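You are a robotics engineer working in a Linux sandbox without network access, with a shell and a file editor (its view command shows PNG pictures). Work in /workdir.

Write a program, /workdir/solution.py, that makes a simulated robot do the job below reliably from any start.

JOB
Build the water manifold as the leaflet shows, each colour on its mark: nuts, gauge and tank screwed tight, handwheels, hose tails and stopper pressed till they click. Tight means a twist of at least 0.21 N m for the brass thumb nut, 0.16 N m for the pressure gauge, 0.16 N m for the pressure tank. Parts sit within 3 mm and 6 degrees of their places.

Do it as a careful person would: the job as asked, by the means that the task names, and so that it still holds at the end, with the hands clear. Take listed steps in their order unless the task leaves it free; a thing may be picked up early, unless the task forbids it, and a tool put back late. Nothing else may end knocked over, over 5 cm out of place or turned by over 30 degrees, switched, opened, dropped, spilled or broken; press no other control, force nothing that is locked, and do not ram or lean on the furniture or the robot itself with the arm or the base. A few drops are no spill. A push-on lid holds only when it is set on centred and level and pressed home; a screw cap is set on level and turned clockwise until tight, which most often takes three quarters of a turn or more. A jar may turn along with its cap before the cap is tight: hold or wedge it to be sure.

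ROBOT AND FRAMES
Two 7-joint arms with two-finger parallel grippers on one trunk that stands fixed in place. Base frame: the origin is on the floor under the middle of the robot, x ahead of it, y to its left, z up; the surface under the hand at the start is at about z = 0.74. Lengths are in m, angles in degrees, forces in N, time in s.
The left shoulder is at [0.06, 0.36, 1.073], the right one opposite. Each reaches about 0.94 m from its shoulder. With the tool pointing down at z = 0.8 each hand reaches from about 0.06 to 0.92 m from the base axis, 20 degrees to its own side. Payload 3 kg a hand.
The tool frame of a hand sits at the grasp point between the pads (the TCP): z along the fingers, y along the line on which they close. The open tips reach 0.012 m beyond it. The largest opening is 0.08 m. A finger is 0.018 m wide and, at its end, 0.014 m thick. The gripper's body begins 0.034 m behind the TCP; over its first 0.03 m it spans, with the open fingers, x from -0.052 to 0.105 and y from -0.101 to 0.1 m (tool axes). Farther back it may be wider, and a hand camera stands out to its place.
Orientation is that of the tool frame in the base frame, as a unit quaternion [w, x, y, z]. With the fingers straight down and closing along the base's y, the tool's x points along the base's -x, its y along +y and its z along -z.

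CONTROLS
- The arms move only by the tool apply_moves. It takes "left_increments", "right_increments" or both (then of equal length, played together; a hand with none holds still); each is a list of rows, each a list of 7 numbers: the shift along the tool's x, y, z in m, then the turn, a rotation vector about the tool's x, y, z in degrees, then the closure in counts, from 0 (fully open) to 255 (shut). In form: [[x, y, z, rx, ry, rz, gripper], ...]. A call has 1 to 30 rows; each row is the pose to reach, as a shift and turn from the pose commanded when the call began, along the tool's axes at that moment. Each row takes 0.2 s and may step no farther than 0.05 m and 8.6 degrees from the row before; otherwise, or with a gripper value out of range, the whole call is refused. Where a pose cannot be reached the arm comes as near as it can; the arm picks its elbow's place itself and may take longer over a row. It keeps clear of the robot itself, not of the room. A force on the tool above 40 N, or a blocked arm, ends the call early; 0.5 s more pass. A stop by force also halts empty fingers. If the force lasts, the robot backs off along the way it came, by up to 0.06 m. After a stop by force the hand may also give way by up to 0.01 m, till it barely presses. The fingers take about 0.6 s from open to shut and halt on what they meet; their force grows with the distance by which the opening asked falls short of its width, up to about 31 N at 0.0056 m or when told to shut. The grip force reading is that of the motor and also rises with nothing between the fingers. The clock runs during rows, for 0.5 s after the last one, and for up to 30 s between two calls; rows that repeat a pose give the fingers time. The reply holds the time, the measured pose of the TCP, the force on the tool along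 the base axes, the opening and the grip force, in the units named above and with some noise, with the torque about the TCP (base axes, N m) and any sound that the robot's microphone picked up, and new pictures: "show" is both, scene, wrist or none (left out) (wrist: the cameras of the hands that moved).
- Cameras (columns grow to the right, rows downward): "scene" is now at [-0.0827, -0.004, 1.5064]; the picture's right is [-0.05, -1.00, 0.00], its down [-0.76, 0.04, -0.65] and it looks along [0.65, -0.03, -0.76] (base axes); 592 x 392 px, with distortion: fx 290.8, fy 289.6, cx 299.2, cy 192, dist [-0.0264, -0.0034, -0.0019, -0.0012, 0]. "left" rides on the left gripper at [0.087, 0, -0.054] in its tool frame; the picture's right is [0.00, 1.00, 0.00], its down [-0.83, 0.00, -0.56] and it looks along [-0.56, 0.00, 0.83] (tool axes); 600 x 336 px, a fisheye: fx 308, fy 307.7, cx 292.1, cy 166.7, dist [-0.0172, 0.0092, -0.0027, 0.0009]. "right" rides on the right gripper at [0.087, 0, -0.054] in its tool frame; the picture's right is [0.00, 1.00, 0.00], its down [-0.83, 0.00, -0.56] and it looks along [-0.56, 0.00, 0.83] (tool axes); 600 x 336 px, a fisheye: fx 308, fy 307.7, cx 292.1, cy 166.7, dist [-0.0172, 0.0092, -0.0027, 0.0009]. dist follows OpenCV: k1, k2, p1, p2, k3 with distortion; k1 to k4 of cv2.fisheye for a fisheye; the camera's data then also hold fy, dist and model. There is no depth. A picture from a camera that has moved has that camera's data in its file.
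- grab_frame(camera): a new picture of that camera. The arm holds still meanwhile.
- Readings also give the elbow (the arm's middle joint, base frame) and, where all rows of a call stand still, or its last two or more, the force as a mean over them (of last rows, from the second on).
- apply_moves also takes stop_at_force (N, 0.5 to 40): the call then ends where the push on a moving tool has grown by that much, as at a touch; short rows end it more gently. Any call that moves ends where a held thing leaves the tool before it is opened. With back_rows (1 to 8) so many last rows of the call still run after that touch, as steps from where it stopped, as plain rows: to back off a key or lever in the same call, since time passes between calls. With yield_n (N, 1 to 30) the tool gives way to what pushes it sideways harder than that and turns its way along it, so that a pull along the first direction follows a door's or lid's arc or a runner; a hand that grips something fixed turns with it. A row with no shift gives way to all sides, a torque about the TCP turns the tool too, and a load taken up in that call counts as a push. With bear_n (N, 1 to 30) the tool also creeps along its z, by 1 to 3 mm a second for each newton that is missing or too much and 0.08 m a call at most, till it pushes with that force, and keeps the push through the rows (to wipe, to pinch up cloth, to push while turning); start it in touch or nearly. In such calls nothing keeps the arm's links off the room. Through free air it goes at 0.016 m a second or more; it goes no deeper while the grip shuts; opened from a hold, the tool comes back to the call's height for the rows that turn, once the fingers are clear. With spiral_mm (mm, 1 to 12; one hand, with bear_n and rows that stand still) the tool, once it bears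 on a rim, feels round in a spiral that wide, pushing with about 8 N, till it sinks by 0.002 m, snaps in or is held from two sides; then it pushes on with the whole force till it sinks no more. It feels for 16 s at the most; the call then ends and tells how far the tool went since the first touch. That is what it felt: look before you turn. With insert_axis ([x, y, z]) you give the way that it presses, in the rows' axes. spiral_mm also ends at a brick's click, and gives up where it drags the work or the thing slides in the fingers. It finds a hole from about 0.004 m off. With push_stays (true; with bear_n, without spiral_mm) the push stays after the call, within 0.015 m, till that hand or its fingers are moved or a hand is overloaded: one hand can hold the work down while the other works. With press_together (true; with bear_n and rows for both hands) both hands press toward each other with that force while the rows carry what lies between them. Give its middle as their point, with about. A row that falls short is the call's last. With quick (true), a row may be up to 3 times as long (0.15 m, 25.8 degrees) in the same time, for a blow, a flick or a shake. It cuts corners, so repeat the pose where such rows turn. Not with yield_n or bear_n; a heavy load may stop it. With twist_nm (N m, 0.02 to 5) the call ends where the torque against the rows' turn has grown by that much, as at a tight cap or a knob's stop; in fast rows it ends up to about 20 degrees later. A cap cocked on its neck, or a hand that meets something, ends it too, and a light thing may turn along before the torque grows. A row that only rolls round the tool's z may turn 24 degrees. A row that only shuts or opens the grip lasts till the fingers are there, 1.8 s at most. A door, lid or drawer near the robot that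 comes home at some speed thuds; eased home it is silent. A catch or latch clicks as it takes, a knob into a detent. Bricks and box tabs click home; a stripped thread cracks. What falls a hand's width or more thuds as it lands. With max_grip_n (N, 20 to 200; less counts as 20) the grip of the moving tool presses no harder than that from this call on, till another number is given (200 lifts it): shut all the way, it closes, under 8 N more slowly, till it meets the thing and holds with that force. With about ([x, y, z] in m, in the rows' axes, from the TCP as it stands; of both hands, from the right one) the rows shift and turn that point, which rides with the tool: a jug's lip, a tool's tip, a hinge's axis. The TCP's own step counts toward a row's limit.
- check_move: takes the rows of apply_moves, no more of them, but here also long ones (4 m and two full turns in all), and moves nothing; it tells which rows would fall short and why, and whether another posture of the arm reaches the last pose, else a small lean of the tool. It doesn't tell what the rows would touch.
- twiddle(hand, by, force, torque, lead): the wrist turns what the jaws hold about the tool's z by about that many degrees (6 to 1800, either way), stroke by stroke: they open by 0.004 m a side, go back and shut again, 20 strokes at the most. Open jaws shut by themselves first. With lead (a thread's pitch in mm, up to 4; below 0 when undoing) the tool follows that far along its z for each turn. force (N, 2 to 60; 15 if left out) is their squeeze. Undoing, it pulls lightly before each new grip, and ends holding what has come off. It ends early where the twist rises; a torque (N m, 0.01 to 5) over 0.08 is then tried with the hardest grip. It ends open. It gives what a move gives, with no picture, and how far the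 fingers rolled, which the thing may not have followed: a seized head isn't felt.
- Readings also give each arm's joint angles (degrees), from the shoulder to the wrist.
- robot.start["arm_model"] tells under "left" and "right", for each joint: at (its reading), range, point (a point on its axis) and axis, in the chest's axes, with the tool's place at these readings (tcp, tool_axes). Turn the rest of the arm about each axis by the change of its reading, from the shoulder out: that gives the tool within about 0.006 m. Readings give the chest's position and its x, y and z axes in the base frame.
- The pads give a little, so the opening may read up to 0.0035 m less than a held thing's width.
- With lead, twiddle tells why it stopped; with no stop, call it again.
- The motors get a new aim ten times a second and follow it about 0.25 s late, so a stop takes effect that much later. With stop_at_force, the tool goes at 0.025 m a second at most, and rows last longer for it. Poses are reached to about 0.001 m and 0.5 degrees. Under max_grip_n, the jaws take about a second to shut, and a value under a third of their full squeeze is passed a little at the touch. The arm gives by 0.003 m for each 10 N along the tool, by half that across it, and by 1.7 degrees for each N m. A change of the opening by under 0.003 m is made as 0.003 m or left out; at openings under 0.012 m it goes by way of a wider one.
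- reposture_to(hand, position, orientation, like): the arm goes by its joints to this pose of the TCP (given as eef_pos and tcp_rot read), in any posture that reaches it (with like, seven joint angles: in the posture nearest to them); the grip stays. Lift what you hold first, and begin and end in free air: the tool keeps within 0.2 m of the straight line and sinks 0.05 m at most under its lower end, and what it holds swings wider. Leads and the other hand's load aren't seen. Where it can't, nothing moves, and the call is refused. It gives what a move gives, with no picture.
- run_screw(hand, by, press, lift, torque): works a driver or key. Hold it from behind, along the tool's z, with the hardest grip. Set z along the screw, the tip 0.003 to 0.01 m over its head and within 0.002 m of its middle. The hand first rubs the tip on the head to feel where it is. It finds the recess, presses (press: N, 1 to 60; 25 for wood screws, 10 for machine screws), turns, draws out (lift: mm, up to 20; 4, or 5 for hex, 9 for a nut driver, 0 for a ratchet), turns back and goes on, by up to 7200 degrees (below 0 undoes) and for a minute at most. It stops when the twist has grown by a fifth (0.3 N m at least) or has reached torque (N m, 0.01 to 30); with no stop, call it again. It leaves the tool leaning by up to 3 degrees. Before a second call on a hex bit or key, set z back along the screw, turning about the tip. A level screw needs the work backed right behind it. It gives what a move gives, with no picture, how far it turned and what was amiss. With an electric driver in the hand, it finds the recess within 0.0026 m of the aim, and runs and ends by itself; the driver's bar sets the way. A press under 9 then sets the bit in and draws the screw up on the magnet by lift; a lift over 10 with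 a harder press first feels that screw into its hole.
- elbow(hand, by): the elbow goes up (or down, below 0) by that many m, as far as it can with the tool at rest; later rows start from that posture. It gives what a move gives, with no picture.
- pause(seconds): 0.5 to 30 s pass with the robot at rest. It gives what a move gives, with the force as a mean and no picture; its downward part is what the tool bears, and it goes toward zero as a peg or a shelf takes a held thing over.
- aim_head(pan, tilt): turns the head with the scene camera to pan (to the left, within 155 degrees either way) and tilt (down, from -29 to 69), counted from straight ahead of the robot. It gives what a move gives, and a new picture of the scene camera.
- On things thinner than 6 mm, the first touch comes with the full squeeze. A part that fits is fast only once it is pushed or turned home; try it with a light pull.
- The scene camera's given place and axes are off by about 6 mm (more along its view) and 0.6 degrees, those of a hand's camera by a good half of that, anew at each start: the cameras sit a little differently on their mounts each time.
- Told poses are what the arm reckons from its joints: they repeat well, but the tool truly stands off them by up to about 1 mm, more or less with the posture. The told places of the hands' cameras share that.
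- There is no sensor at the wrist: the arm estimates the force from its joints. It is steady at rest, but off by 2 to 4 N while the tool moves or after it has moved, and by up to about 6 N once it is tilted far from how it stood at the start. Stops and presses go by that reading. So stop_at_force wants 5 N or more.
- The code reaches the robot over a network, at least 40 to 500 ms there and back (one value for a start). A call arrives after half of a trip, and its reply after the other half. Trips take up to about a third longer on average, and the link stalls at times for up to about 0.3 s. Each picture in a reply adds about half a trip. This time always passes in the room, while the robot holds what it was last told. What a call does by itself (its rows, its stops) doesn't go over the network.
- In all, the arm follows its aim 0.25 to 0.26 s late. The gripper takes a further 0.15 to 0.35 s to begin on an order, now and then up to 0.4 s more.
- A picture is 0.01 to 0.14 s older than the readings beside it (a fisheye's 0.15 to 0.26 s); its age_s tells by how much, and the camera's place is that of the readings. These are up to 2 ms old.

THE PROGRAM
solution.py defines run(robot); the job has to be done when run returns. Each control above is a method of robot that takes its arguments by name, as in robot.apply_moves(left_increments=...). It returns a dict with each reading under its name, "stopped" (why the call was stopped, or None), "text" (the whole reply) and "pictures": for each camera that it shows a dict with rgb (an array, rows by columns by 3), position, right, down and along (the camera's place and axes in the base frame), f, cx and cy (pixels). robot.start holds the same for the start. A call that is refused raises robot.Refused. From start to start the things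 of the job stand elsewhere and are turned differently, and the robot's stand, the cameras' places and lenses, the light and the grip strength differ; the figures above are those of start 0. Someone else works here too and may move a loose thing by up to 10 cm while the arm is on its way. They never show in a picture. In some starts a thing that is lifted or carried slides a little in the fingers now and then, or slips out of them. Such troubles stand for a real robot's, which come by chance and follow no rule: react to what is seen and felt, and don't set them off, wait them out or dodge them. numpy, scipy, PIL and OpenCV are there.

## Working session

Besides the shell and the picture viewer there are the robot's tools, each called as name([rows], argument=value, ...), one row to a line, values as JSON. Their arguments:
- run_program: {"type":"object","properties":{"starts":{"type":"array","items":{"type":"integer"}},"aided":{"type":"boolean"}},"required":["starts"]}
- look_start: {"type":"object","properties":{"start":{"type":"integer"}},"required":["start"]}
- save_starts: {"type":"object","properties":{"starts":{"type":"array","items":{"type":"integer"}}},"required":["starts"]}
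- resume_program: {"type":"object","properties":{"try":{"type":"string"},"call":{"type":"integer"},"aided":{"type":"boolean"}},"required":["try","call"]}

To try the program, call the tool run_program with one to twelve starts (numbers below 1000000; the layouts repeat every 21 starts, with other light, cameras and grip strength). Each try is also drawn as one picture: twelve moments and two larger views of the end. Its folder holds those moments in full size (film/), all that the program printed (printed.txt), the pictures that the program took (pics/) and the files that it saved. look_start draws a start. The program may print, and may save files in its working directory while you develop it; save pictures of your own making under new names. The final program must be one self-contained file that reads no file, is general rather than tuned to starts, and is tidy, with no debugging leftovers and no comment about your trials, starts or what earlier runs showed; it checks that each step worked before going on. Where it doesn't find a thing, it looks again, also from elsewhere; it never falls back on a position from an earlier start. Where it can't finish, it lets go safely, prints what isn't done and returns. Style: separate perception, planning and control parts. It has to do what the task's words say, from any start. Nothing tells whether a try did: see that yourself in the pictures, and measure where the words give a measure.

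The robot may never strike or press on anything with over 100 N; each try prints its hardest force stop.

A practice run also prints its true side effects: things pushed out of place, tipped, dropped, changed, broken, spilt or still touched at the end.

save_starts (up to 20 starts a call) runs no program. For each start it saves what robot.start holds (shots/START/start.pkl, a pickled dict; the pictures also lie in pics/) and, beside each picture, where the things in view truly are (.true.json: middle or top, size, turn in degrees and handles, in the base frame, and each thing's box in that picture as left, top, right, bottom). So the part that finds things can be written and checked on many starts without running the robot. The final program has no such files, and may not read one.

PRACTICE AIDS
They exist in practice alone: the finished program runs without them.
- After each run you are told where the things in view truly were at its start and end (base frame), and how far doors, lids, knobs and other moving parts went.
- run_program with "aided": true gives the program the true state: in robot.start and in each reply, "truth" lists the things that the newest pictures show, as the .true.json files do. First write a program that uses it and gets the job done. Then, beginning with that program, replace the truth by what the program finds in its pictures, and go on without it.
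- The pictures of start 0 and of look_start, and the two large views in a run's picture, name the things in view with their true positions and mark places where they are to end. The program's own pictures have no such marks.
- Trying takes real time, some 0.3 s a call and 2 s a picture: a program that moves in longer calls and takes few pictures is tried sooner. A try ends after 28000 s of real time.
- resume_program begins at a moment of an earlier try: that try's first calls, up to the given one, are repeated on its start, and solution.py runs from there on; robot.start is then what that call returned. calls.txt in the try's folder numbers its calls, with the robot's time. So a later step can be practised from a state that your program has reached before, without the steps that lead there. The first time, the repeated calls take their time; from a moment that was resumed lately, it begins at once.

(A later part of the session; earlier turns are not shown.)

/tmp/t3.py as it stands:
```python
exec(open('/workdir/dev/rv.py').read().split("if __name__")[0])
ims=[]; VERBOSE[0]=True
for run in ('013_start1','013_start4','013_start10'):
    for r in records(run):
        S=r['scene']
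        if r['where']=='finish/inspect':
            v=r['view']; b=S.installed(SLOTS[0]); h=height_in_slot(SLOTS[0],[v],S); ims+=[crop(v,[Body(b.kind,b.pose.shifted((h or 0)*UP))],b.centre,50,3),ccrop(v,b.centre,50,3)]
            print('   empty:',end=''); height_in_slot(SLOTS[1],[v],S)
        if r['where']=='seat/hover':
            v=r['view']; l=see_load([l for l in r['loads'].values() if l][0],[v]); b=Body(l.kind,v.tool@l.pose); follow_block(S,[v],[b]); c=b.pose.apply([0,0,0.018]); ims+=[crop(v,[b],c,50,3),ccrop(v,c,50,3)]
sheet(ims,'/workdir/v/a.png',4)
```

```bash
cd /workdir; sed -n 1,300p dev/src/60_control*
```

```text
# ======================================================================================
# Control: the hands
# ======================================================================================

class Setback(Exception):
    """An action failed in a way that can be made good. `spot` is where things may have moved."""

    def __init__(self, hand, reason, spot=None):
        super().__init__(reason)
        self.hand, self.spot = hand, spot


class Dropped(Setback):
    """The held part has left the hand."""


class Unfinished(Exception):
    """The job cannot be taken any further."""


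class Link:
    """The robot, its newest readings and the number of clicks that it has heard."""

    def __init__(self, robot):
        self.robot, self.reading, self.clicks = robot, robot.start, 0

    def call(self, control, **arguments):
        self.reading = getattr(self.robot, control)(**arguments)
        sounds = [line for line in self.reading["text"].splitlines() if line.startswith("heard")]
        self.clicks += any("snap" in sound or "click" in sound for sound in sounds)
        log_call(control, arguments, self.reading)  #DBG
        return self.reading["stopped"] or ""


class Hand:
    """One arm with its gripper and camera. Its poses are true ones: the calibration is allowed for."""

    MOST_ROWS = 30

    def __init__(self, side, link):
        start = link.reading
        self.side, self.link, self.load = side, link, None
        self.outward = 1 if side == "left" else -1
        self.chain = Chain(start["arm_model"][side], Pose(start["chest position"], np.transpose(start["chest axes"])))
        self.calibration = Calibration(self.chain)
        self.opening = self.gap
        self.camera = self.told_tool.inverse() @ self.view().told

    def read(self, name):
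        return self.link.reading[f"{self.side}_{name}"]

    @property
    def joints(self):
        return np.radians(self.read("joint angles"))

    @property
    def gap(self):
        return self.read("finger_gap")

    @property
    def told_tool(self):
        return Pose(self.read("eef_pos"), Rotation.from_quat(np.roll(self.read("tcp_rot"), -1)).as_matrix())

    @property
    def tool(self):
        return self.calibration.deflection(self.joints) @ self.told_tool

    @property
    def held(self):
        return Body(self.load.kind, self.tool @ self.load.pose)

    def view(self):
        return View(self.link.reading["pictures"][self.side], self.side, self.joints, self.told_tool, self.gap).calibrate(self.calibration)

    def rows(self, origin, poses):
        rows, previous = [], np.zeros(3)
        for pose in poses:
            rotation = np.degrees(Rotation.from_matrix(origin.R.T @ pose.R).as_rotvec())
            previous = min(rotation, rotation - 360 * unit(rotation), key=lambda vector: norm(vector - previous))
            rows.append([*origin.local(pose.p).tolist(), *previous.tolist(), int(round(255 * (1 - self.opening / WIDEST_OPENING)))])
        return {f"{self.side}_increments": rows}

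    def can_follow(self, poses):
        rows = self.rows(self.tool, poses[::-(len(poses) // self.MOST_ROWS + 1)][::-1])
        reply = self.link.robot.check_move(**rows)
        log_check(rows, reply)  #DBG
        return not any("fall short" in key for key in reply)

    def follow(self, poses, show="none", **options):
        """Plays the poses as rows; returns why the robot stopped early, if it did."""
        origin, stopped = self.tool, ""
        while poses and not stopped:
            batch, poses = poses[:self.MOST_ROWS], poses[self.MOST_ROWS:]
            stopped = self.link.call("apply_moves", **self.rows(origin, batch), show="none" if poses else show, **options)
            origin = batch[-1]
        if self.load and ("left the tool" in stopped or self.gap < 4 * MM):
            lost, self.load = self.held, None
            raise Dropped(self, f"the {lost.kind.name} slipped out of the hand", lost.centre)
        return stopped

    def go(self, poses, **options):
        if self.follow(poses, **options) or not self.tool.is_near(poses[-1], 5 * MM, 3):
            raise Setback(self, "the arm did not get to its pose", self.tool.p)

    def look(self, poses=()):
        """Goes along the poses and takes a picture at rest."""
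        poses = list(poses) or [self.tool]
        self.go(poses + poses[-1:] * 2, show="wrist")
        return self.view()

    def settle(self, goal):
        for tolerance in (MM, 0.7 * MM):
            if not self.tool.is_near(goal, tolerance, 0.7):
                self.go(line(self.tool, goal) + [goal])

    def feel(self, goal, force, step):
        """Moves towards the goal until something pushes back with this force; tells whether it did."""
        return bool(self.follow(line(self.tool, goal, step), stop_at_force=force))

    def feel_for_hole(self):
        self.follow([self.tool] * 2, bear_n=12, spiral_mm=4, insert_axis=(-UP @ self.tool.R).tolist())
        self.relax()

    def relax(self):
        """Ends whatever push the arm keeps up: a stop by force makes it hold the pose that it has."""
        self.feel(self.tool.shifted(2 * MM * UP), 0.5, 0.5 * MM)

    def set_opening(self, opening, **options):
        self.opening = opening
        self.follow([self.tool] * 2, **options)

    def take(self, aim):
        """Shuts on a part at the aim, which the pads centre between them."""
        self.set_opening(0, max_grip_n=200)
        if not -5 * MM < self.gap - aim.load.width < 3 * MM:
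            self.set_opening(aim.opening)
            raise Setback(self, f"the fingers missed the {aim.load.kind.name}", aim.tool.p)
        self.load = replace(aim.load, pose=aim.load.pose.shifted(self.tool.local(aim.tool.p) * [1, 0, 1]))

    def let_go(self, opening, distance):
        self.load, self.opening = None, opening
        self.go([self.tool] * 2 + line(self.tool, self.tool.backed(distance), 20 * MM))

    def roll(self, degrees, opening, **options):
        """Sets the fingers, then rolls the tool about its z; returns how far it rolled."""
        start, before, self.opening = self.tool, self.joints, opening
        angles = np.linspace(0, degrees, int(np.ceil(abs(degrees) / ROW_ROLL)) + 1)
        stopped = self.follow([start] + [start.turned(turn(start.z, angle)) for angle in angles], **options)
        return self.chain.roll_range(before)[1] - self.chain.roll_range(self.joints)[1] if stopped else degrees

    def tighten(self, torque, pitch):
        """Turns what lies between the fingers clockwise; tells whether its twist rose to the torque."""
        stopped = self.link.call("twiddle", hand=self.side, by=180, force=25, torque=torque, lead=pitch / MM)
        self.opening = self.gap
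        return "rose to the torque" in stopped


# ======================================================================================
# Control: the job
# ======================================================================================

class Assembler:
    """Takes each part through the actions that its state calls for, and makes setbacks good."""

    MOST_ACTIONS, MOST_SURVEYS = 24, 4

    def __init__(self, robot):
        self.link = Link(robot)
        self.hands = [Hand(side, self.link) for side in SIDES]
        self.scene = self.planner = self.aim = None
        self.done, self.turned, self.clicks_before, self.surveys = [], {}, 0, 0

    def build(self):
        self.survey()
        for slot in SLOTS:
            if slot not in self.done:  #DBG
                checkpoint(self, slot)  #DBG
            if slot not in self.done:
                self.install(slot)

    def install(self, slot):
        self.planner.start_afresh()
        for _ in range(self.MOST_ACTIONS):
            try:
                if slot not in self.scene.filled:
                    self.advance(slot)
                elif self.finish(slot):
                    self.done.append(slot)
                    return
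            except Setback as setback:
                self.recover(setback)
        raise Unfinished(f"the {slot} did not go home")

    def advance(self, slot):
        hand = next((hand for hand in self.hands if hand.load), None)
        if hand is None:
            self.fetch(slot.kind)
        elif hand.load.kind is slot.kind and (aim := self.planner.seating(hand, hand.load)):
            self.seat(aim, slot)
        elif hand.load.kind is slot.kind and (aims := self.planner.hand_over(hand, hand.load)):
            self.hand_over(*aims)
        else:
            self.set_down(hand)

    def recover(self, setback):
        count_setback(setback)  #DBG
        hand = setback.hand
        if self.aim and not isinstance(setback, Dropped):
            self.planner.refuse(self.aim)
        self.aim = None
        try:
            hand.follow(line(hand.tool, hand.tool.shifted(0.05 * UP) if hand.load else hand.tool.backed(0.05), 15 * MM))
            if setback.spot is not None:
                self.search(setback.spot)
        except Setback as second:
            say("SETBACK in recovery", second)  #DBG
            if isinstance(second, Dropped):
                self.recover(second)

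    # ---- Moving about

    def travel(self, hand, goal, alone=True, then=()):
        """The rows to a goal, checked with the robot; the other hand first makes room unless both are needed."""
        if alone:
            self.park(self.hands[1 - self.hands.index(hand)])
        poses = route(hand, goal, self.scene and Obstacles(self.scene))
        if poses is None or not hand.can_follow([*poses, *then]):
            raise Setback(hand, "the arm cannot get there")
        return poses

    def park(self, hand):
        goal = parking_pose(hand)
        if not hand.tool.is_near(goal, 0.02, 10):
            hand.go(self.travel(hand, goal, alone=False))

    def hover(self, aim, goal):
        """Takes the hand to a pose short of its aim and returns its view from there."""
        self.aim = aim
        say("aim", describe(aim))  #DBG
        view = aim.hand.look(self.travel(aim.hand, goal, then=[aim.tool]))
        keep(self, view, aim)  #DBG
        return view

    # ---- Looking

    def views_from(self, hand, poses):
        views = []
        for pose in poses:
            try:
                views.append(hand.look(self.travel(hand, pose)))
            except Setback as setback:
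                say("SETBACK in looking", setback)  #DBG
                if isinstance(setback, Dropped):
                    raise
        return views

    def survey(self):
        """Looks over the whole bench and finds everything anew; the first time it also calibrates the cameras."""
        while self.surveys < self.MOST_SURVEYS:
            overviews = [view for hand in self.hands for view in self.views_from(hand, [overview_pose(hand, self.surveys)])]
            self.surveys += 1
            block = find_block(overviews)
            if block is None:
                continue
            views = [view for hand in self.hands[::-1] for view in self.views_from(hand, survey_poses(hand, block))]
            if self.take_in(views, block):
                return
        raise Unfinished("the bench does not show what is needed")

    def take_in(self, views, block):
        close = [view for view in views if norm(view.pose.p - block.p) < 0.36]
        if self.scene:
            fit = fit_marks(self.scene, block, close, FLAT)
        else:
            fit = calibrate({hand.side: hand.calibration for hand in self.hands}, close, block)
        say("survey agreement", round(fit.agreement, 2), fit.body.pose.p, heading(fit.body.pose.x))  #DBG
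        views = [view.calibrate(self.hands[SIDES.index(view.side)].calibration) for view in views]
        block = fit.body.pose
        board = fit.agreement > 0.5 and find_board(views, block)
        leaflet = board and find_leaflet(views, board)
        if not leaflet:
            return False
        self.scene = Scene(block, board, leaflet, self.scene.filled if self.scene else [])
        self.planner = Planner(self.scene, self.hands)
        find_parts(self.scene, views)
        keep_survey(self, views)  #DBG
        return True

    def search(self, spot):
        """Looks round a spot from two sides and brings the scene up to date."""
        spot = np.r_[spot[:2], BOARD_TOP]
        views = [view for aim in self.planner.lookouts(spot) for view in self.views_from(aim.hand, [aim.tool])]
        if views:
            if not follow_block(self.scene, views) and norm(spot - self.scene.block.p) < 0.2:
                return self.survey()
            forget_moved(self.scene, views)
            find_parts(self.scene, views)
            keep_survey(self, views)  #DBG
```

```bash
cd /workdir; sed -n 301,520p dev/src/60_control*; cat dev/debug.py; cat dev/build.py; cat dev/ed.py
```

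```text
    # ---- Handling

    def fetch(self, kind):
        aim = self.planner.fetch(kind)
        if aim is None:
            return self.survey()
        hand, wanted = aim.hand, aim.body.kind is kind
        hand.opening = aim.opening
        view = self.hover(aim, aim.tool.backed(HOVER))
        body = confirm(aim.body, view, self.scene)
        self.scene.loose.remove(aim.body)
        if body is None:
            self.aim = None
            raise Setback(hand, f"the {aim.body.kind.name} has moved", aim.body.centre)
        self.scene.loose.append(body)
        if moved := forget_moved(self.scene, [view]):
            self.aim = None
            raise Setback(hand, f"the {moved[0].kind.name} has moved", moved[0].centre)
        if aim := self.planner.grip(body, wanted=wanted):
            self.pick_up(aim)

    def pick_up(self, aim):
        self.aim, hand = aim, aim.hand
        say("pick", describe(aim))  #DBG
        hand.opening = aim.opening
        hand.go(self.travel(hand, aim.tool.backed(HOVER), then=[aim.tool]) + [aim.tool.backed(0.045)] * 2)
        self.reach_in(aim)
        self.scene.loose.remove(aim.body)
        hand.go(line(hand.tool, hand.tool.shifted(0.03 * UP), 8 * MM))

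    @staticmethod
    def reach_in(aim):
        hand = aim.hand
        if not hand.feel(aim.tool, 9, 5 * MM):
            hand.settle(aim.tool)
        elif not hand.tool.is_near(aim.tool, 3 * MM, 3):
            raise Setback(hand, "the hand met something", aim.tool.p)
        hand.take(aim)

    def hand_over(self, give, take):
        giver, taker = give.hand, take.hand
        views = [self.hover(give, give.tool)]
        self.aim, taker.opening = take, take.opening
        views.append(taker.look(self.travel(taker, take.tool.backed(HOVER), alone=False, then=[take.tool])))
        keep(self, views[-1], take)  #DBG
        giver.load = see_load(giver.load, views)
        take = replace(take, tool=giver.held.pose @ take.load.pose.inverse())
        taker.go(line(taker.tool, take.tool.backed(0.05)) + [take.tool.backed(0.05)])
        self.reach_in(take)
        giver.let_go(give.opening, HOVER)

    def set_down(self, hand):
        aim = self.planner.resting_place(hand, hand.load)
        if aim is None:
            raise Unfinished(f"there is no free place for the {hand.load.kind.name}")
        hand.load = see_load(hand.load, [self.hover(aim, aim.tool.shifted(0.03 * UP))])
        goal = aim.body.pose @ hand.load.pose.inverse()
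        hand.go(line(hand.tool, goal.shifted(0.012 * UP)))
        hand.feel(goal.shifted(-8 * MM * UP), 5, 1.5 * MM)
        self.scene.loose.append(hand.held)
        hand.let_go(aim.opening, 0.05)

    def seat(self, aim, slot):
        hand, kind = aim.hand, slot.kind
        self.clicks_before, self.turned[slot] = self.link.clicks, 0
        view = self.hover(aim, aim.tool.shifted((kind.touch - kind.entered + 15 * MM) * UP))
        for attempt in range(3):
            self.line_up(hand, slot, view)
            for force in (7, 13):
                if not self.has_entered(hand, slot):
                    hand.feel(self.holding(hand, slot, kind.entered - 6 * MM), force, 2 * MM)
            if not self.has_entered(hand, slot):
                keep(self, hand.look(), aim)  #DBG
                hand.feel_for_hole()
            if self.has_entered(hand, slot) and (not kind.is_tippy or self.start_thread(hand, slot)):
                self.scene.filled.append(slot)
                return hand.let_go(aim.opening, 0.035)
            view = hand.look(line(hand.tool, hand.tool.shifted((self.height_of(hand, slot) < kind.touch + 20 * MM) * 0.012 * UP)))
        raise Setback(hand, f"the {kind.name} did not go in")

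    def line_up(self, hand, slot, view):
        """Brings the held part just over its slot, by where the view shows the two."""
        for _ in range(3):
            hand.load = see_load(hand.load, [view])
            if not follow_block(self.scene, [view], [hand.held]):
                self.aim = None
                raise Setback(hand, "the block has moved", self.scene.block.p)
            goal = self.holding(hand, slot, slot.kind.touch + 4 * MM)
            if hand.tool.is_near(goal.shifted((hand.tool.p[2] - goal.p[2]) * UP), 3 * MM, 0.3 if slot.kind is PLATE else 3):
                break
            view = hand.look(line(hand.tool, goal.shifted(4 * MM * UP)))
            keep(self, view, self.aim)  #DBG
        hand.settle(goal)

    def holding(self, hand, slot, height):
        """The pose of the hand that holds its part upright over the slot, with the foot at this height."""
        place, part = slot.pose(self.scene.block, height), hand.held.pose
        if slot.kind is PLATE:
            axes = place.R @ turn(UP, 180 * (part.x @ place.x < 0))
        else:
            axes = swing(part.z, UP) @ part.R
        return Pose(place.p, axes) @ hand.load.pose.inverse()

    def height_of(self, hand, slot):
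        return hand.held.pose.p[2] - self.scene.block.p[2]

    def has_entered(self, hand, slot):
        kind = slot.kind
        say("height %.1f entered %.1f off" % (self.height_of(hand, slot) / MM, kind.entered / MM), (hand.held.pose.p - slot.pose(self.scene.block, 0).p)[:2] / MM)  #DBG
        return self.height_of(hand, slot) < kind.entered + np.clip((kind.touch - kind.entered) / 2, 1.5 * MM, 4 * MM)

    def start_thread(self, hand, slot):
        """Screws the held part in by a first stroke; tells whether it then holds against a light pull."""
        start, axis = hand.tool, hand.held.pose.p
        hand.follow([start.turned(turn(-UP, angle), axis).shifted(-(0.7 * MM + slot.kind.pitch * angle / 360) * UP)
                     for angle in np.linspace(0, FIRST_STROKE, int(FIRST_STROKE / ROW_TURN) + 2)[1:]], twist_nm=TWIST_GUARD)
        self.turned[slot] = FIRST_STROKE
        rest = hand.tool
        holds = hand.feel(rest.shifted(5 * MM * UP), 5, MM)
        if holds:
            hand.go([rest])
        return holds

    # ---- Making fast

    def finish(self, slot):
        """Presses or screws home a part that is in its slot; tells whether it then sits as it should."""
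        kind = slot.kind
        height, width, _ = kind.grips[0] if kind.turns else (0, 0, 0)
        tcp, opening = (height + 2) * MM, opening_for(width * MM, 10 * MM)
        if not kind.turns:
            tcp, opening = kind.length + FINGER_REACH, 0
        aim = self.planner.over(slot, kind.seated + tcp, opening)
        if aim is None:
            raise Unfinished(f"no hand gets at the {slot}")
        aim.hand.opening = opening
        proud = self.inspect(slot, self.hover(aim, aim.tool.backed(0.05)))
        if kind.turns:
            tight = self.screw(aim.hand, slot, tcp, opening)
            return self.inspect(slot, aim.hand.look(line(aim.hand.tool, aim.hand.tool.backed(0.05)))) < SEAT_TOLERANCE and tight
        if kind.clicks:
            return self.press(aim.hand, slot, tcp, (34, 38))
        return proud < SEAT_TOLERANCE or self.press(aim.hand, slot, tcp, (14,))

    def inspect(self, slot, view):
        """How far the part stands proud of its seat; a part that is not there is looked for."""
        follow_block(self.scene, [view])
        proud = height_in_slot(slot, [view], self.scene)
        keep(self, view, self.aim)  #DBG
        if proud is None:
            return 0  #DBG
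            self.scene.filled.remove(slot)
            raise Setback(self.aim.hand, f"the {slot.kind.name} is not in its place", slot.pose(self.scene.block, 0).p)
        return proud

    def press(self, hand, slot, tcp, forces):
        """Presses with the shut fingertips until the part clicks; tells whether it did or else feels seated."""
        seat = Pose(slot.pose(self.scene.block, slot.kind.seated + tcp).p, hand.tool.R)
        hand.go(line(hand.tool, seat.backed(0.014)))
        hand.feel(seat.backed(-4 * MM), 6, 2 * MM)
        say("press from %.1f" % ((hand.tool.p[2] - seat.p[2]) / MM))  #DBG
        for force in forces:
            if self.link.clicks == self.clicks_before or not slot.kind.clicks:
                hand.feel(seat.backed(-0.016), force, MM)
                say("press to %.1f" % ((hand.tool.p[2] - seat.p[2]) / MM), self.link.clicks - self.clicks_before)  #DBG
        proud = hand.tool.p[2] - seat.p[2]
        hand.go(line(hand.tool, seat.backed(0.025)))
        return self.link.clicks > self.clicks_before or proud < (0.5 * MM if slot.kind.clicks else SEAT_TOLERANCE)

    def screw(self, hand, slot, tcp, opening):
        """Runs the part down its thread in long strokes, then tightens it; tells whether it took the torque."""
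        kind = slot.kind
        while True:
            to_go = 360 * kind.turns - 60 - self.turned[slot]
            hand.roll(hand.chain.roll_range(hand.joints)[0], opening)
            height = max(kind.entered - kind.pitch * self.turned[slot] / 360, kind.seated)
            goal = Pose(slot.pose(self.scene.block, height + tcp).p, tool_axes(spin_of(hand.tool.R)))
            if not hand.tool.is_near(goal, 5 * MM, 5):
                hand.go(line(hand.tool, goal.backed(0.03)))
                if hand.feel(goal, 9, 5 * MM):
                    raise Setback(hand, f"the fingers met the {kind.name}")
            hand.settle(goal)
            if to_go < 30:
                break
            stroke = min(to_go, hand.chain.roll_range(hand.joints)[1])
            rolled = hand.roll(stroke, 0, twist_nm=TWIST_GUARD, max_grip_n=20)
            self.turned[slot] += rolled if rolled == stroke else to_go
        return any(hand.tighten(kind.torque + margin, kind.pitch) for margin in (0.06, 0.06, 0.06, 0.04, 0.02))

    # ---- Leaving

    def leave(self):
        """Puts down what is still held and takes both hands clear of the work."""
        for hand in self.hands:
            for action in (self.set_down, self.park) if hand.load else (self.park,):
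                try:
                    action(hand)
                except (Setback, Unfinished) as trouble:
                    print(f"The {hand.side} hand could not get clear: {trouble}.")


SEAT_TOLERANCE, TWIST_GUARD = 2.5 * MM, 0.35


def run(robot):
    assembler = Assembler(robot)
    assembler = resume(assembler, robot)  #DBG
    try:
        assembler.build()
    except (Unfinished, Setback, robot.Refused) as trouble:
        print(f"Stopped: {trouble}.")
    assembler.leave()
    left = [str(slot) for slot in SLOTS if slot not in assembler.done]
    print("Not done: " + "; ".join(left) + "." if left else "The manifold is built.")

# ---- development only
import pickle, time, io, os, traceback
T0 = time.time()
NOW = [0.0, 0]
np.set_printoptions(precision=2, suppress=True, linewidth=220)
def say(*a):
    with open('log.txt', 'a') as f: print('%4d %5.0f' % (NOW[1], NOW[0]), *a, file=f)
SKIP = ('left_', 'right_', 'time_s', 'chest', 'head pan', 'left joints allow', 'right joints allow', 'stops so far', '{', 'stopped', 'truth')
TRUTH = [None]
def log_call(control, a, r):
    NOW[0] = r['time_s']; NOW[1] += 1
    if r.get('truth'): TRUTH[0] = r['truth']
    k = a.get('hand') or ('left' if 'left_increments' in a else 'right')
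    ex = [l[:160] for l in r['text'].split('\n') if l and not l.startswith(SKIP)]
    opts = {x: y for x, y in a.items() if 'incr' not in x and x not in ('show', 'hand', 'insert_axis')}
    R = Rotation.from_quat(np.roll(r[k + '_tcp_rot'], -1)).as_matrix()
    with open('calls.log', 'a') as f:
        print(NOW[1], r['time_s'], round(time.time() - T0), k[0], control, len(a.get(k + '_increments', [])), opts, r[k + '_eef_pos'], 'spin %.1f tilt %.1f' % (spin_of(R), angle_between(R[:, 2], -UP)), 'gap', r[k + '_finger_gap'], 'F', r[k + '_wrist_force'], 'T', r[k + '_wrist_torque'], 'q', r[k + '_joint angles'], 'elb', r[k + '_elbow'], (r['stopped'] or '')[:140], ex, file=f)
    if ex or (r['stopped'] and 'as much as was asked' not in r['stopped']): say('   >', control, opts, (r['stopped'] or '')[:140], ex)
def log_check(rows, r):
    NOW[1] += 1
    if any('fall short' in k for k in r): say('   check:', r['text'][:400].replace('\n', ' | '))
def describe(a):
    return '%s %s (%.3f %.3f %.3f) spin %.0f tilt %.0f open %.0f cost %.0f' % (a.hand.side[0].upper(), a.body.kind.name + ' t%.0f y%.0f' % (a.body.tilt, heading(a.body.pose.z)) if a.body else '', *a.tool.p, spin_of(a.tool.R), slant_of(a.tool), a.opening * 1000, a.cost)
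def _table():
    t = {'c:' + k: v for k, v in globals().items() if isinstance(v, type) and v.__module__ == Pose.__module__}
    t.update({'k:' + k.name: k for k in ROUND_PARTS + [PLATE, MARKS, BLOCK]}); t.update({'s:%d' % i: s for i, s in enumerate(SLOTS)}); return t
class _P(pickle.Pickler):
    def persistent_id(s, o):
        if hasattr(o, 'apply_moves') and not isinstance(o, type): return 'robot'
        return s.ids.get(id(o))
    def reducer_override(s, o):
        if isinstance(o, (View, Body)):
            return (object.__new__, (type(o),), {k: v for k, v in o.__dict__.items() if k not in ('odds', 'shades', 'open', 'skin')})
        return NotImplemented
def dumps(o, f):
    p = _P(f, 4); p.ids = {id(v): k for k, v in _table().items()}; p.dump(o)
def loads(f, robot=None):
    u = type('U', (pickle.Unpickler,), {'persistent_load': lambda s, i: robot if i == 'robot' else _table()[i]})(f); return u.load()
def _lean(scene):
    s = Scene(scene.block, scene.board, scene.leaflet, list(scene.filled)); s.loose = [Body(b.kind, b.pose) for b in scene.loose]; return s
def keep(job, view, aim):
    with open('views.pkl', 'ab') as f:
        dumps(dict(call=NOW[1], where=traceback.extract_stack(limit=3)[0].name + '/' + traceback.extract_stack(limit=2)[0].name, view=view, scene=_lean(job.scene), loads={h.side: h.load for h in job.hands}, tools={h.side: h.tool for h in job.hands}, tool=aim and aim.tool, body=aim and aim.body, truth=TRUTH[0]), f)
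def keep_survey(job, views):
    say('scene:', ' | '.join('%s %s t%.0f y%.0f' % (b.kind.name, (b.centre * 1000).round().astype(int), b.tilt, heading(b.pose.z)) for b in job.scene.loose), 'MISSING', [k.name for k in job.scene.missing()])
    with open('views.pkl', 'ab') as f: dumps(dict(call=NOW[1], where='survey', views=views, scene=_lean(job.scene), truth=TRUTH[0]), f)
def checkpoint(job, slot):
    say('=====', slot, 'real %.0f' % (time.time() - T0))
    reading = job.link.reading; job.link.reading = None
    with open('ckpt_%d.pkl' % NOW[1], 'wb') as f: dumps((job, NOW[1]), f)
    job.link.reading = reading
    if STOP_AT and STOP_AT in slot.kind.name: raise Unfinished('stop')
def resume(job, robot):
    if not RESUME: return job
    with open(RESUME, 'rb') as f: job, NOW[1] = loads(f, robot)
    job.link.reading = robot.start; job.build = lambda: [(checkpoint(job, s), job.install(s)) for s in SLOTS if s not in job.done]
    return job
SETBACKS = [0]
def count_setback(setback):
    say('SETBACK', setback); SETBACKS[0] += 1
    if SETBACKS[0] > MAXSET: raise Unfinished('too many setbacks (dev)')
"""build.py dev [resume=path] [stop=name] [extra=file] | release"""
import sys,glob,re
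opts=dict(a.split('=') for a in sys.argv[2:])
src=''.join(open(f).read() for f in sorted(glob.glob('/workdir/dev/src/*.py')))
if sys.argv[1]=='release':
    src='\n'.join(l for l in src.split('\n') if not l.endswith('#DBG'))
else:
    src+=open('/workdir/dev/debug.py').read()+'RESUME, STOP_AT, MAXSET = %r, %r, %s\n'%(opts.get('resume'),opts.get('stop'),opts.get('maxset',99))
    if 'resume' in opts: src=src.replace('    assembler = Assembler(robot)\n','    assembler = None\n')
    if 'extra' in opts: src+=open(opts['extra']).read()
compile(src,'solution.py','exec'); open(opts.get('out','/workdir/solution.py'),'w').write(src); print(len(src.split('\n')),'lines')
def sub(f,a,b,n=1):
    import glob
    p=glob.glob('/workdir/dev/src/'+f+'*')[0]; s=open(p).read(); assert s.count(a)>=1,('missing',f,a); assert n==0 or s.count(a)==n,(f,a,s.count(a)); open(p,'w').write(s.replace(a,b))
```

```bash
cd /workdir; cat dev/ik1.py; echo ------; cat dev/t4.py; echo -----; cat dev/t3.py; echo ----
```

```text
exec(open('/workdir/dev/swivel.py').read().split("if __name__=='__main__'")[0])
def track(ch,q,poses,W=np.ones(7),k=0,rest=None):
    q=np.radians(q).copy()
    for P in poses:
        for it in range(4):
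            p,R,ax,pts=ch.forward(q[None]); p,R,ax,pts=p[0],R[0],ax[0],pts[0]
            e=np.r_[P.p-p,Rotation.from_matrix(P.R@R.T).as_rotvec()]
            J=np.hstack([np.cross(ax,p-pts),ax]).T
            Jp=(J*W).T@np.linalg.inv((J*W)@J.T+1e-5*np.eye(6))
            q+=Jp@e
    return np.degrees(q)
def fk(ch,q):
    p,R,_,_=ch.forward(np.radians(q)[None]); return Pose(p[0],R[0])
for run in ['014_start1','014_start4']:
    ch,job=chains(run); cs=calls(run); prev={}; n=0
    for c in cs:
        if c['side'] in prev and c['ctl']=='apply_moves' and ('twist' in c['opts'] or c['rows']==14 and c['gap']>0.035 and c['tilt']<2) and n<8:
            a=prev[c['side']]; h=ch[c['side']]; A,B=fk(h,a['q']),fk(h,c['q'])
            if norm(A.p-B.p)<0.005:
                d=(B.R.T@A.R); ang=np.degrees(Rotation.from_matrix(A.R.T@B.R).as_rotvec()[2])
                if (c['q'][6]-a['q'][6])*ang*(h.axes[6]@h.tool.z)<0: ang-=360*np.sign(ang)
                ang=ang-360*np.sign(ang) if abs(ang)<120 else ang
                poses=[A.turned(turn(A.z,ang*t)) for t in np.linspace(0,1,40)]
                print(c['n'],round(ang),a['q'],'->',c['q'],'pinv',track(h,a['q'],poses).round(1)); n+=1
        prev[c['side']]=c
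------
exec(open('/workdir/dev/t3.py').read().split("D=[]")[0])
G=np.array([8.13,-5.75,10.14,10.07,8.37])
def solve(V,B,C,pads,focal=False,pp=False,jsig=0.1):
    close=[v for v in V if norm(v.pose.p-B.p)<0.36]
    obs=[]
    for v in close:
        m=Body(MARKS,B); P,T,_=outline(m,v.pose.p); px=v.project(P); n=unit(v.project(P+1e-4*T)-px)[:,::-1]*[1,-1]
        b=find_borders(v,m,2)
        lines=px[:,None]+np.array([-3,0,3])[:,None]*n[:,None]
        steps=np.arange(-4-6,4+7)/2; ln=px[:,None]+steps[:,None]*n[:,None]; shown=sample(v.open,ln[:,[4,len(steps)//2,-5]]).min(1)>0.9
        P,px,n=P[shown],px[shown],n[shown]; k=(b.weights>0.5)&(np.arange(len(P))%3==0)
        obs.append((v,B.local(P[k]),(px+b.offsets[:,None]*n)[k],n[k]))
    pobs=[]
    for side in SIDES:
        vs=[v for v in V if v.side==side]; v=vs[0]; grey=np.sqrt(np.median([x.rgb for x in vs],0).mean(2)).astype(np.float32)
        cam=v.tool.inverse()@v.pose
        for reach in (9,5,3):
            o,n=find(v,grey,cam,G,reach)
            f=least_squares(lambda s:((replace_pose(v,cam.shifted(s*MM)).project(edges(G,v.gap/2/MM)[0])-o)*n).sum(1),np.zeros(3),loss='soft_l1',f_scale=0.4); cam=cam.shifted(f.x*MM)
        pobs.append((v,o,n))
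    axes={id(v):C[v.side].chain.forward(v.joints[None]) for v in close}
    def cam(v,x,tool=False):
        e=x[4+16*SIDES.index(v.side):][:16]; w=copy.copy(v); mount=Pose(e[:3]*MM,spun(np.radians(e[3:6])))
        if tool: w.pose=v.told_tool.inverse()@v.told@mount
        else:
            _,_,ax,pt=axes[id(v)]; o=np.radians(e[6:13]); w.pose=Pose(o@np.cross(pt[0],ax[0]),spun(o@ax[0]))@v.told@mount
        w.focal=v.focal*(1+e[13]/100); w.middle=v.middle+e[14:16]; return w
    def res(x,parts=False):
        Bx=B.turned(turn(UP,x[3])).shifted(x[:3]*MM)
        r=[((cam(v,x).project(Bx.apply(P))-o)*n).sum(1)-x[-1] for v,P,o,n in obs]
        rp=np.concatenate([((cam(v,x,True).project(edges(G,v.gap/2/MM)[0])-o)*n).sum(1) for v,o,n in pobs])
        if parts: return np.concatenate(r),rp
        sig=np.r_[[4]*3,[.5]*3,[jsig]*7,1 if focal else 1e-3,[3 if pp else 1e-3]*2]
        return np.concatenate(r+[rp*pads,0.3*x[4:20]/sig,0.3*x[20:36]/sig,[(Bx.p[2]-BLOCK_TOP)/MM]])
    x0=np.r_[0,0,0,0,*[np.r_[C[s].errors[:3]/MM,np.degrees(C[s].errors[3:]),0,0,0] for s in SIDES],0]
    x=x0
    for it in range(4):
        r0=res(x); J=np.stack([(res(x+1e-3*e)-r0)/1e-3 for e in np.eye(len(x))],1); dx=0*x
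        for _ in range(6):
            w=1/(1+((r0+J@dx)/1.0)**2); w[-33:]=1; dx=-np.linalg.solve(J.T@(w[:,None]*J),J.T@(w*r0))
        x=x+dx
    r,rp=res(x,True); per=np.split(r,np.cumsum([len(o[1]) for o in obs])[:-1])
    print('   per view',np.array([np.sqrt(np.mean(np.minimum(p**2,1))) for p in per]))
    return x,np.sqrt(np.mean(np.minimum(r**2,1))),np.median(np.abs(rp)),len(r),(res(x)[-33:]**2).sum()
for st in (1,5,13):
    L,V,B,C=calset(st)
    for kw in (dict(pads=0),dict(pads=0,focal=True),dict(pads=1),dict(pads=1,focal=True),dict(pads=1,focal=True,pp=True,jsig=0.3)):
        x,a,b,n,c=solve(V,B,C,**kw); print(st,kw,'marks %.3f pads %.2f n %d cost %.0f swell %.2f'%(a,b,n,c,x[-1]),x[:4]); print('     L',x[4:20]); print('     R',x[20:36])
-----
exec(open('/workdir/dev/lib.py').read())
from scipy.optimize import least_squares
def edges(g,h):
    w,z0,z1,t,t2=g; out=[]
    for s in (1,-1):
        for a,b in (((w,4,z1),(w,8.5,z1)),((w,t,z1-3),(w,t,z0+3)),((w-3,t2,z0),(3-w,t2,z0)),((-w,8.5,z0),(-w,4,z0))):
            a,b=(np.array([p[0],s*(p[1]+h),p[2]])*MM for p in (a,b))
            for u in np.linspace(0,1,6): out.append((a+(b-a)*u,unit(b-a),np.array([0,s*(h+5),0])*MM))
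    return [np.array(c) for c in zip(*out)]
def find(v,grey,cam,g,reach):
    P,T,Cn=edges(g,v.gap/2/MM); v=replace_pose(v,cam)
    px=v.project(P); n=unit(v.project(P+1e-4*T)-px)[:,::-1]*[1,-1]; n*=np.sign((n*(px-v.project(Cn))).sum(1))[:,None]
    st=np.arange(-2*reach-2,2*reach+3)/2; prof=sample(grey,px[:,None]+st[:,None]*n[:,None])
    gr=(prof[:,4:]+prof[:,3:-1]-prof[:,1:-3]-prof[:,:-4]); k=np.clip(gr.argmax(1),1,gr.shape[1]-2); e=np.arange(len(P))
    b,p,a=(gr[e,k+i] for i in (-1,0,1)); off=st[2:-2][k]+0.25*np.clip((a-b)/np.maximum(2*p-a-b,1e-6),-1,1)
    return px+off[:,None]*n,n
import copy
def replace_pose(v,cam):
    v=copy.copy(v); v.pose=cam; return v
D=[]
for st in STARTS:
    L,V,B,C=calset(st)
    for side in SIDES:
        vs=[v for v in V if v.side==side]; v=vs[0]
        grey=np.sqrt(np.median([x.rgb for x in vs],0).mean(2)).astype(np.float32)
        D.append((st,side,replace_pose(v,v.pose),grey,v.tool.inverse()@v.pose))
    del L,V
g=np.array([8.75,-8,9,10,10]); shifts=np.zeros((len(D),3))
for reach in (9,6,4,3,2):
    obs=[find(v,grey,cam.shifted(s*MM),g,reach) for (st,side,v,grey,cam),s in zip(D,shifts)]
    def res(x):
        r=[((replace_pose(v,cam.shifted(s*MM)).project(edges(x[:5],v.gap/2/MM)[0])-o)*n).sum(1) for (st,side,v,grey,cam),s,(o,n) in zip(D,x[5:].reshape(-1,3),obs)]
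        return np.concatenate(r+[x[5:]*0.05,[(x[0]-8.75)*0.01]])
    f=least_squares(res,np.r_[g,shifts.ravel()],loss='soft_l1',f_scale=0.4,max_nfev=12); g,shifts=f.x[:5],f.x[5:].reshape(-1,3)
    r=f.fun[:48*len(D)].reshape(len(D),8,6); print(reach,g,np.median(np.abs(r)),r.mean((0,2)))
for d,s,rr in zip(D,shifts,r): print(d[0],d[1],s,np.median(np.abs(rr)).round(2))
print(shifts.mean(0),shifts.std(0))
----
```

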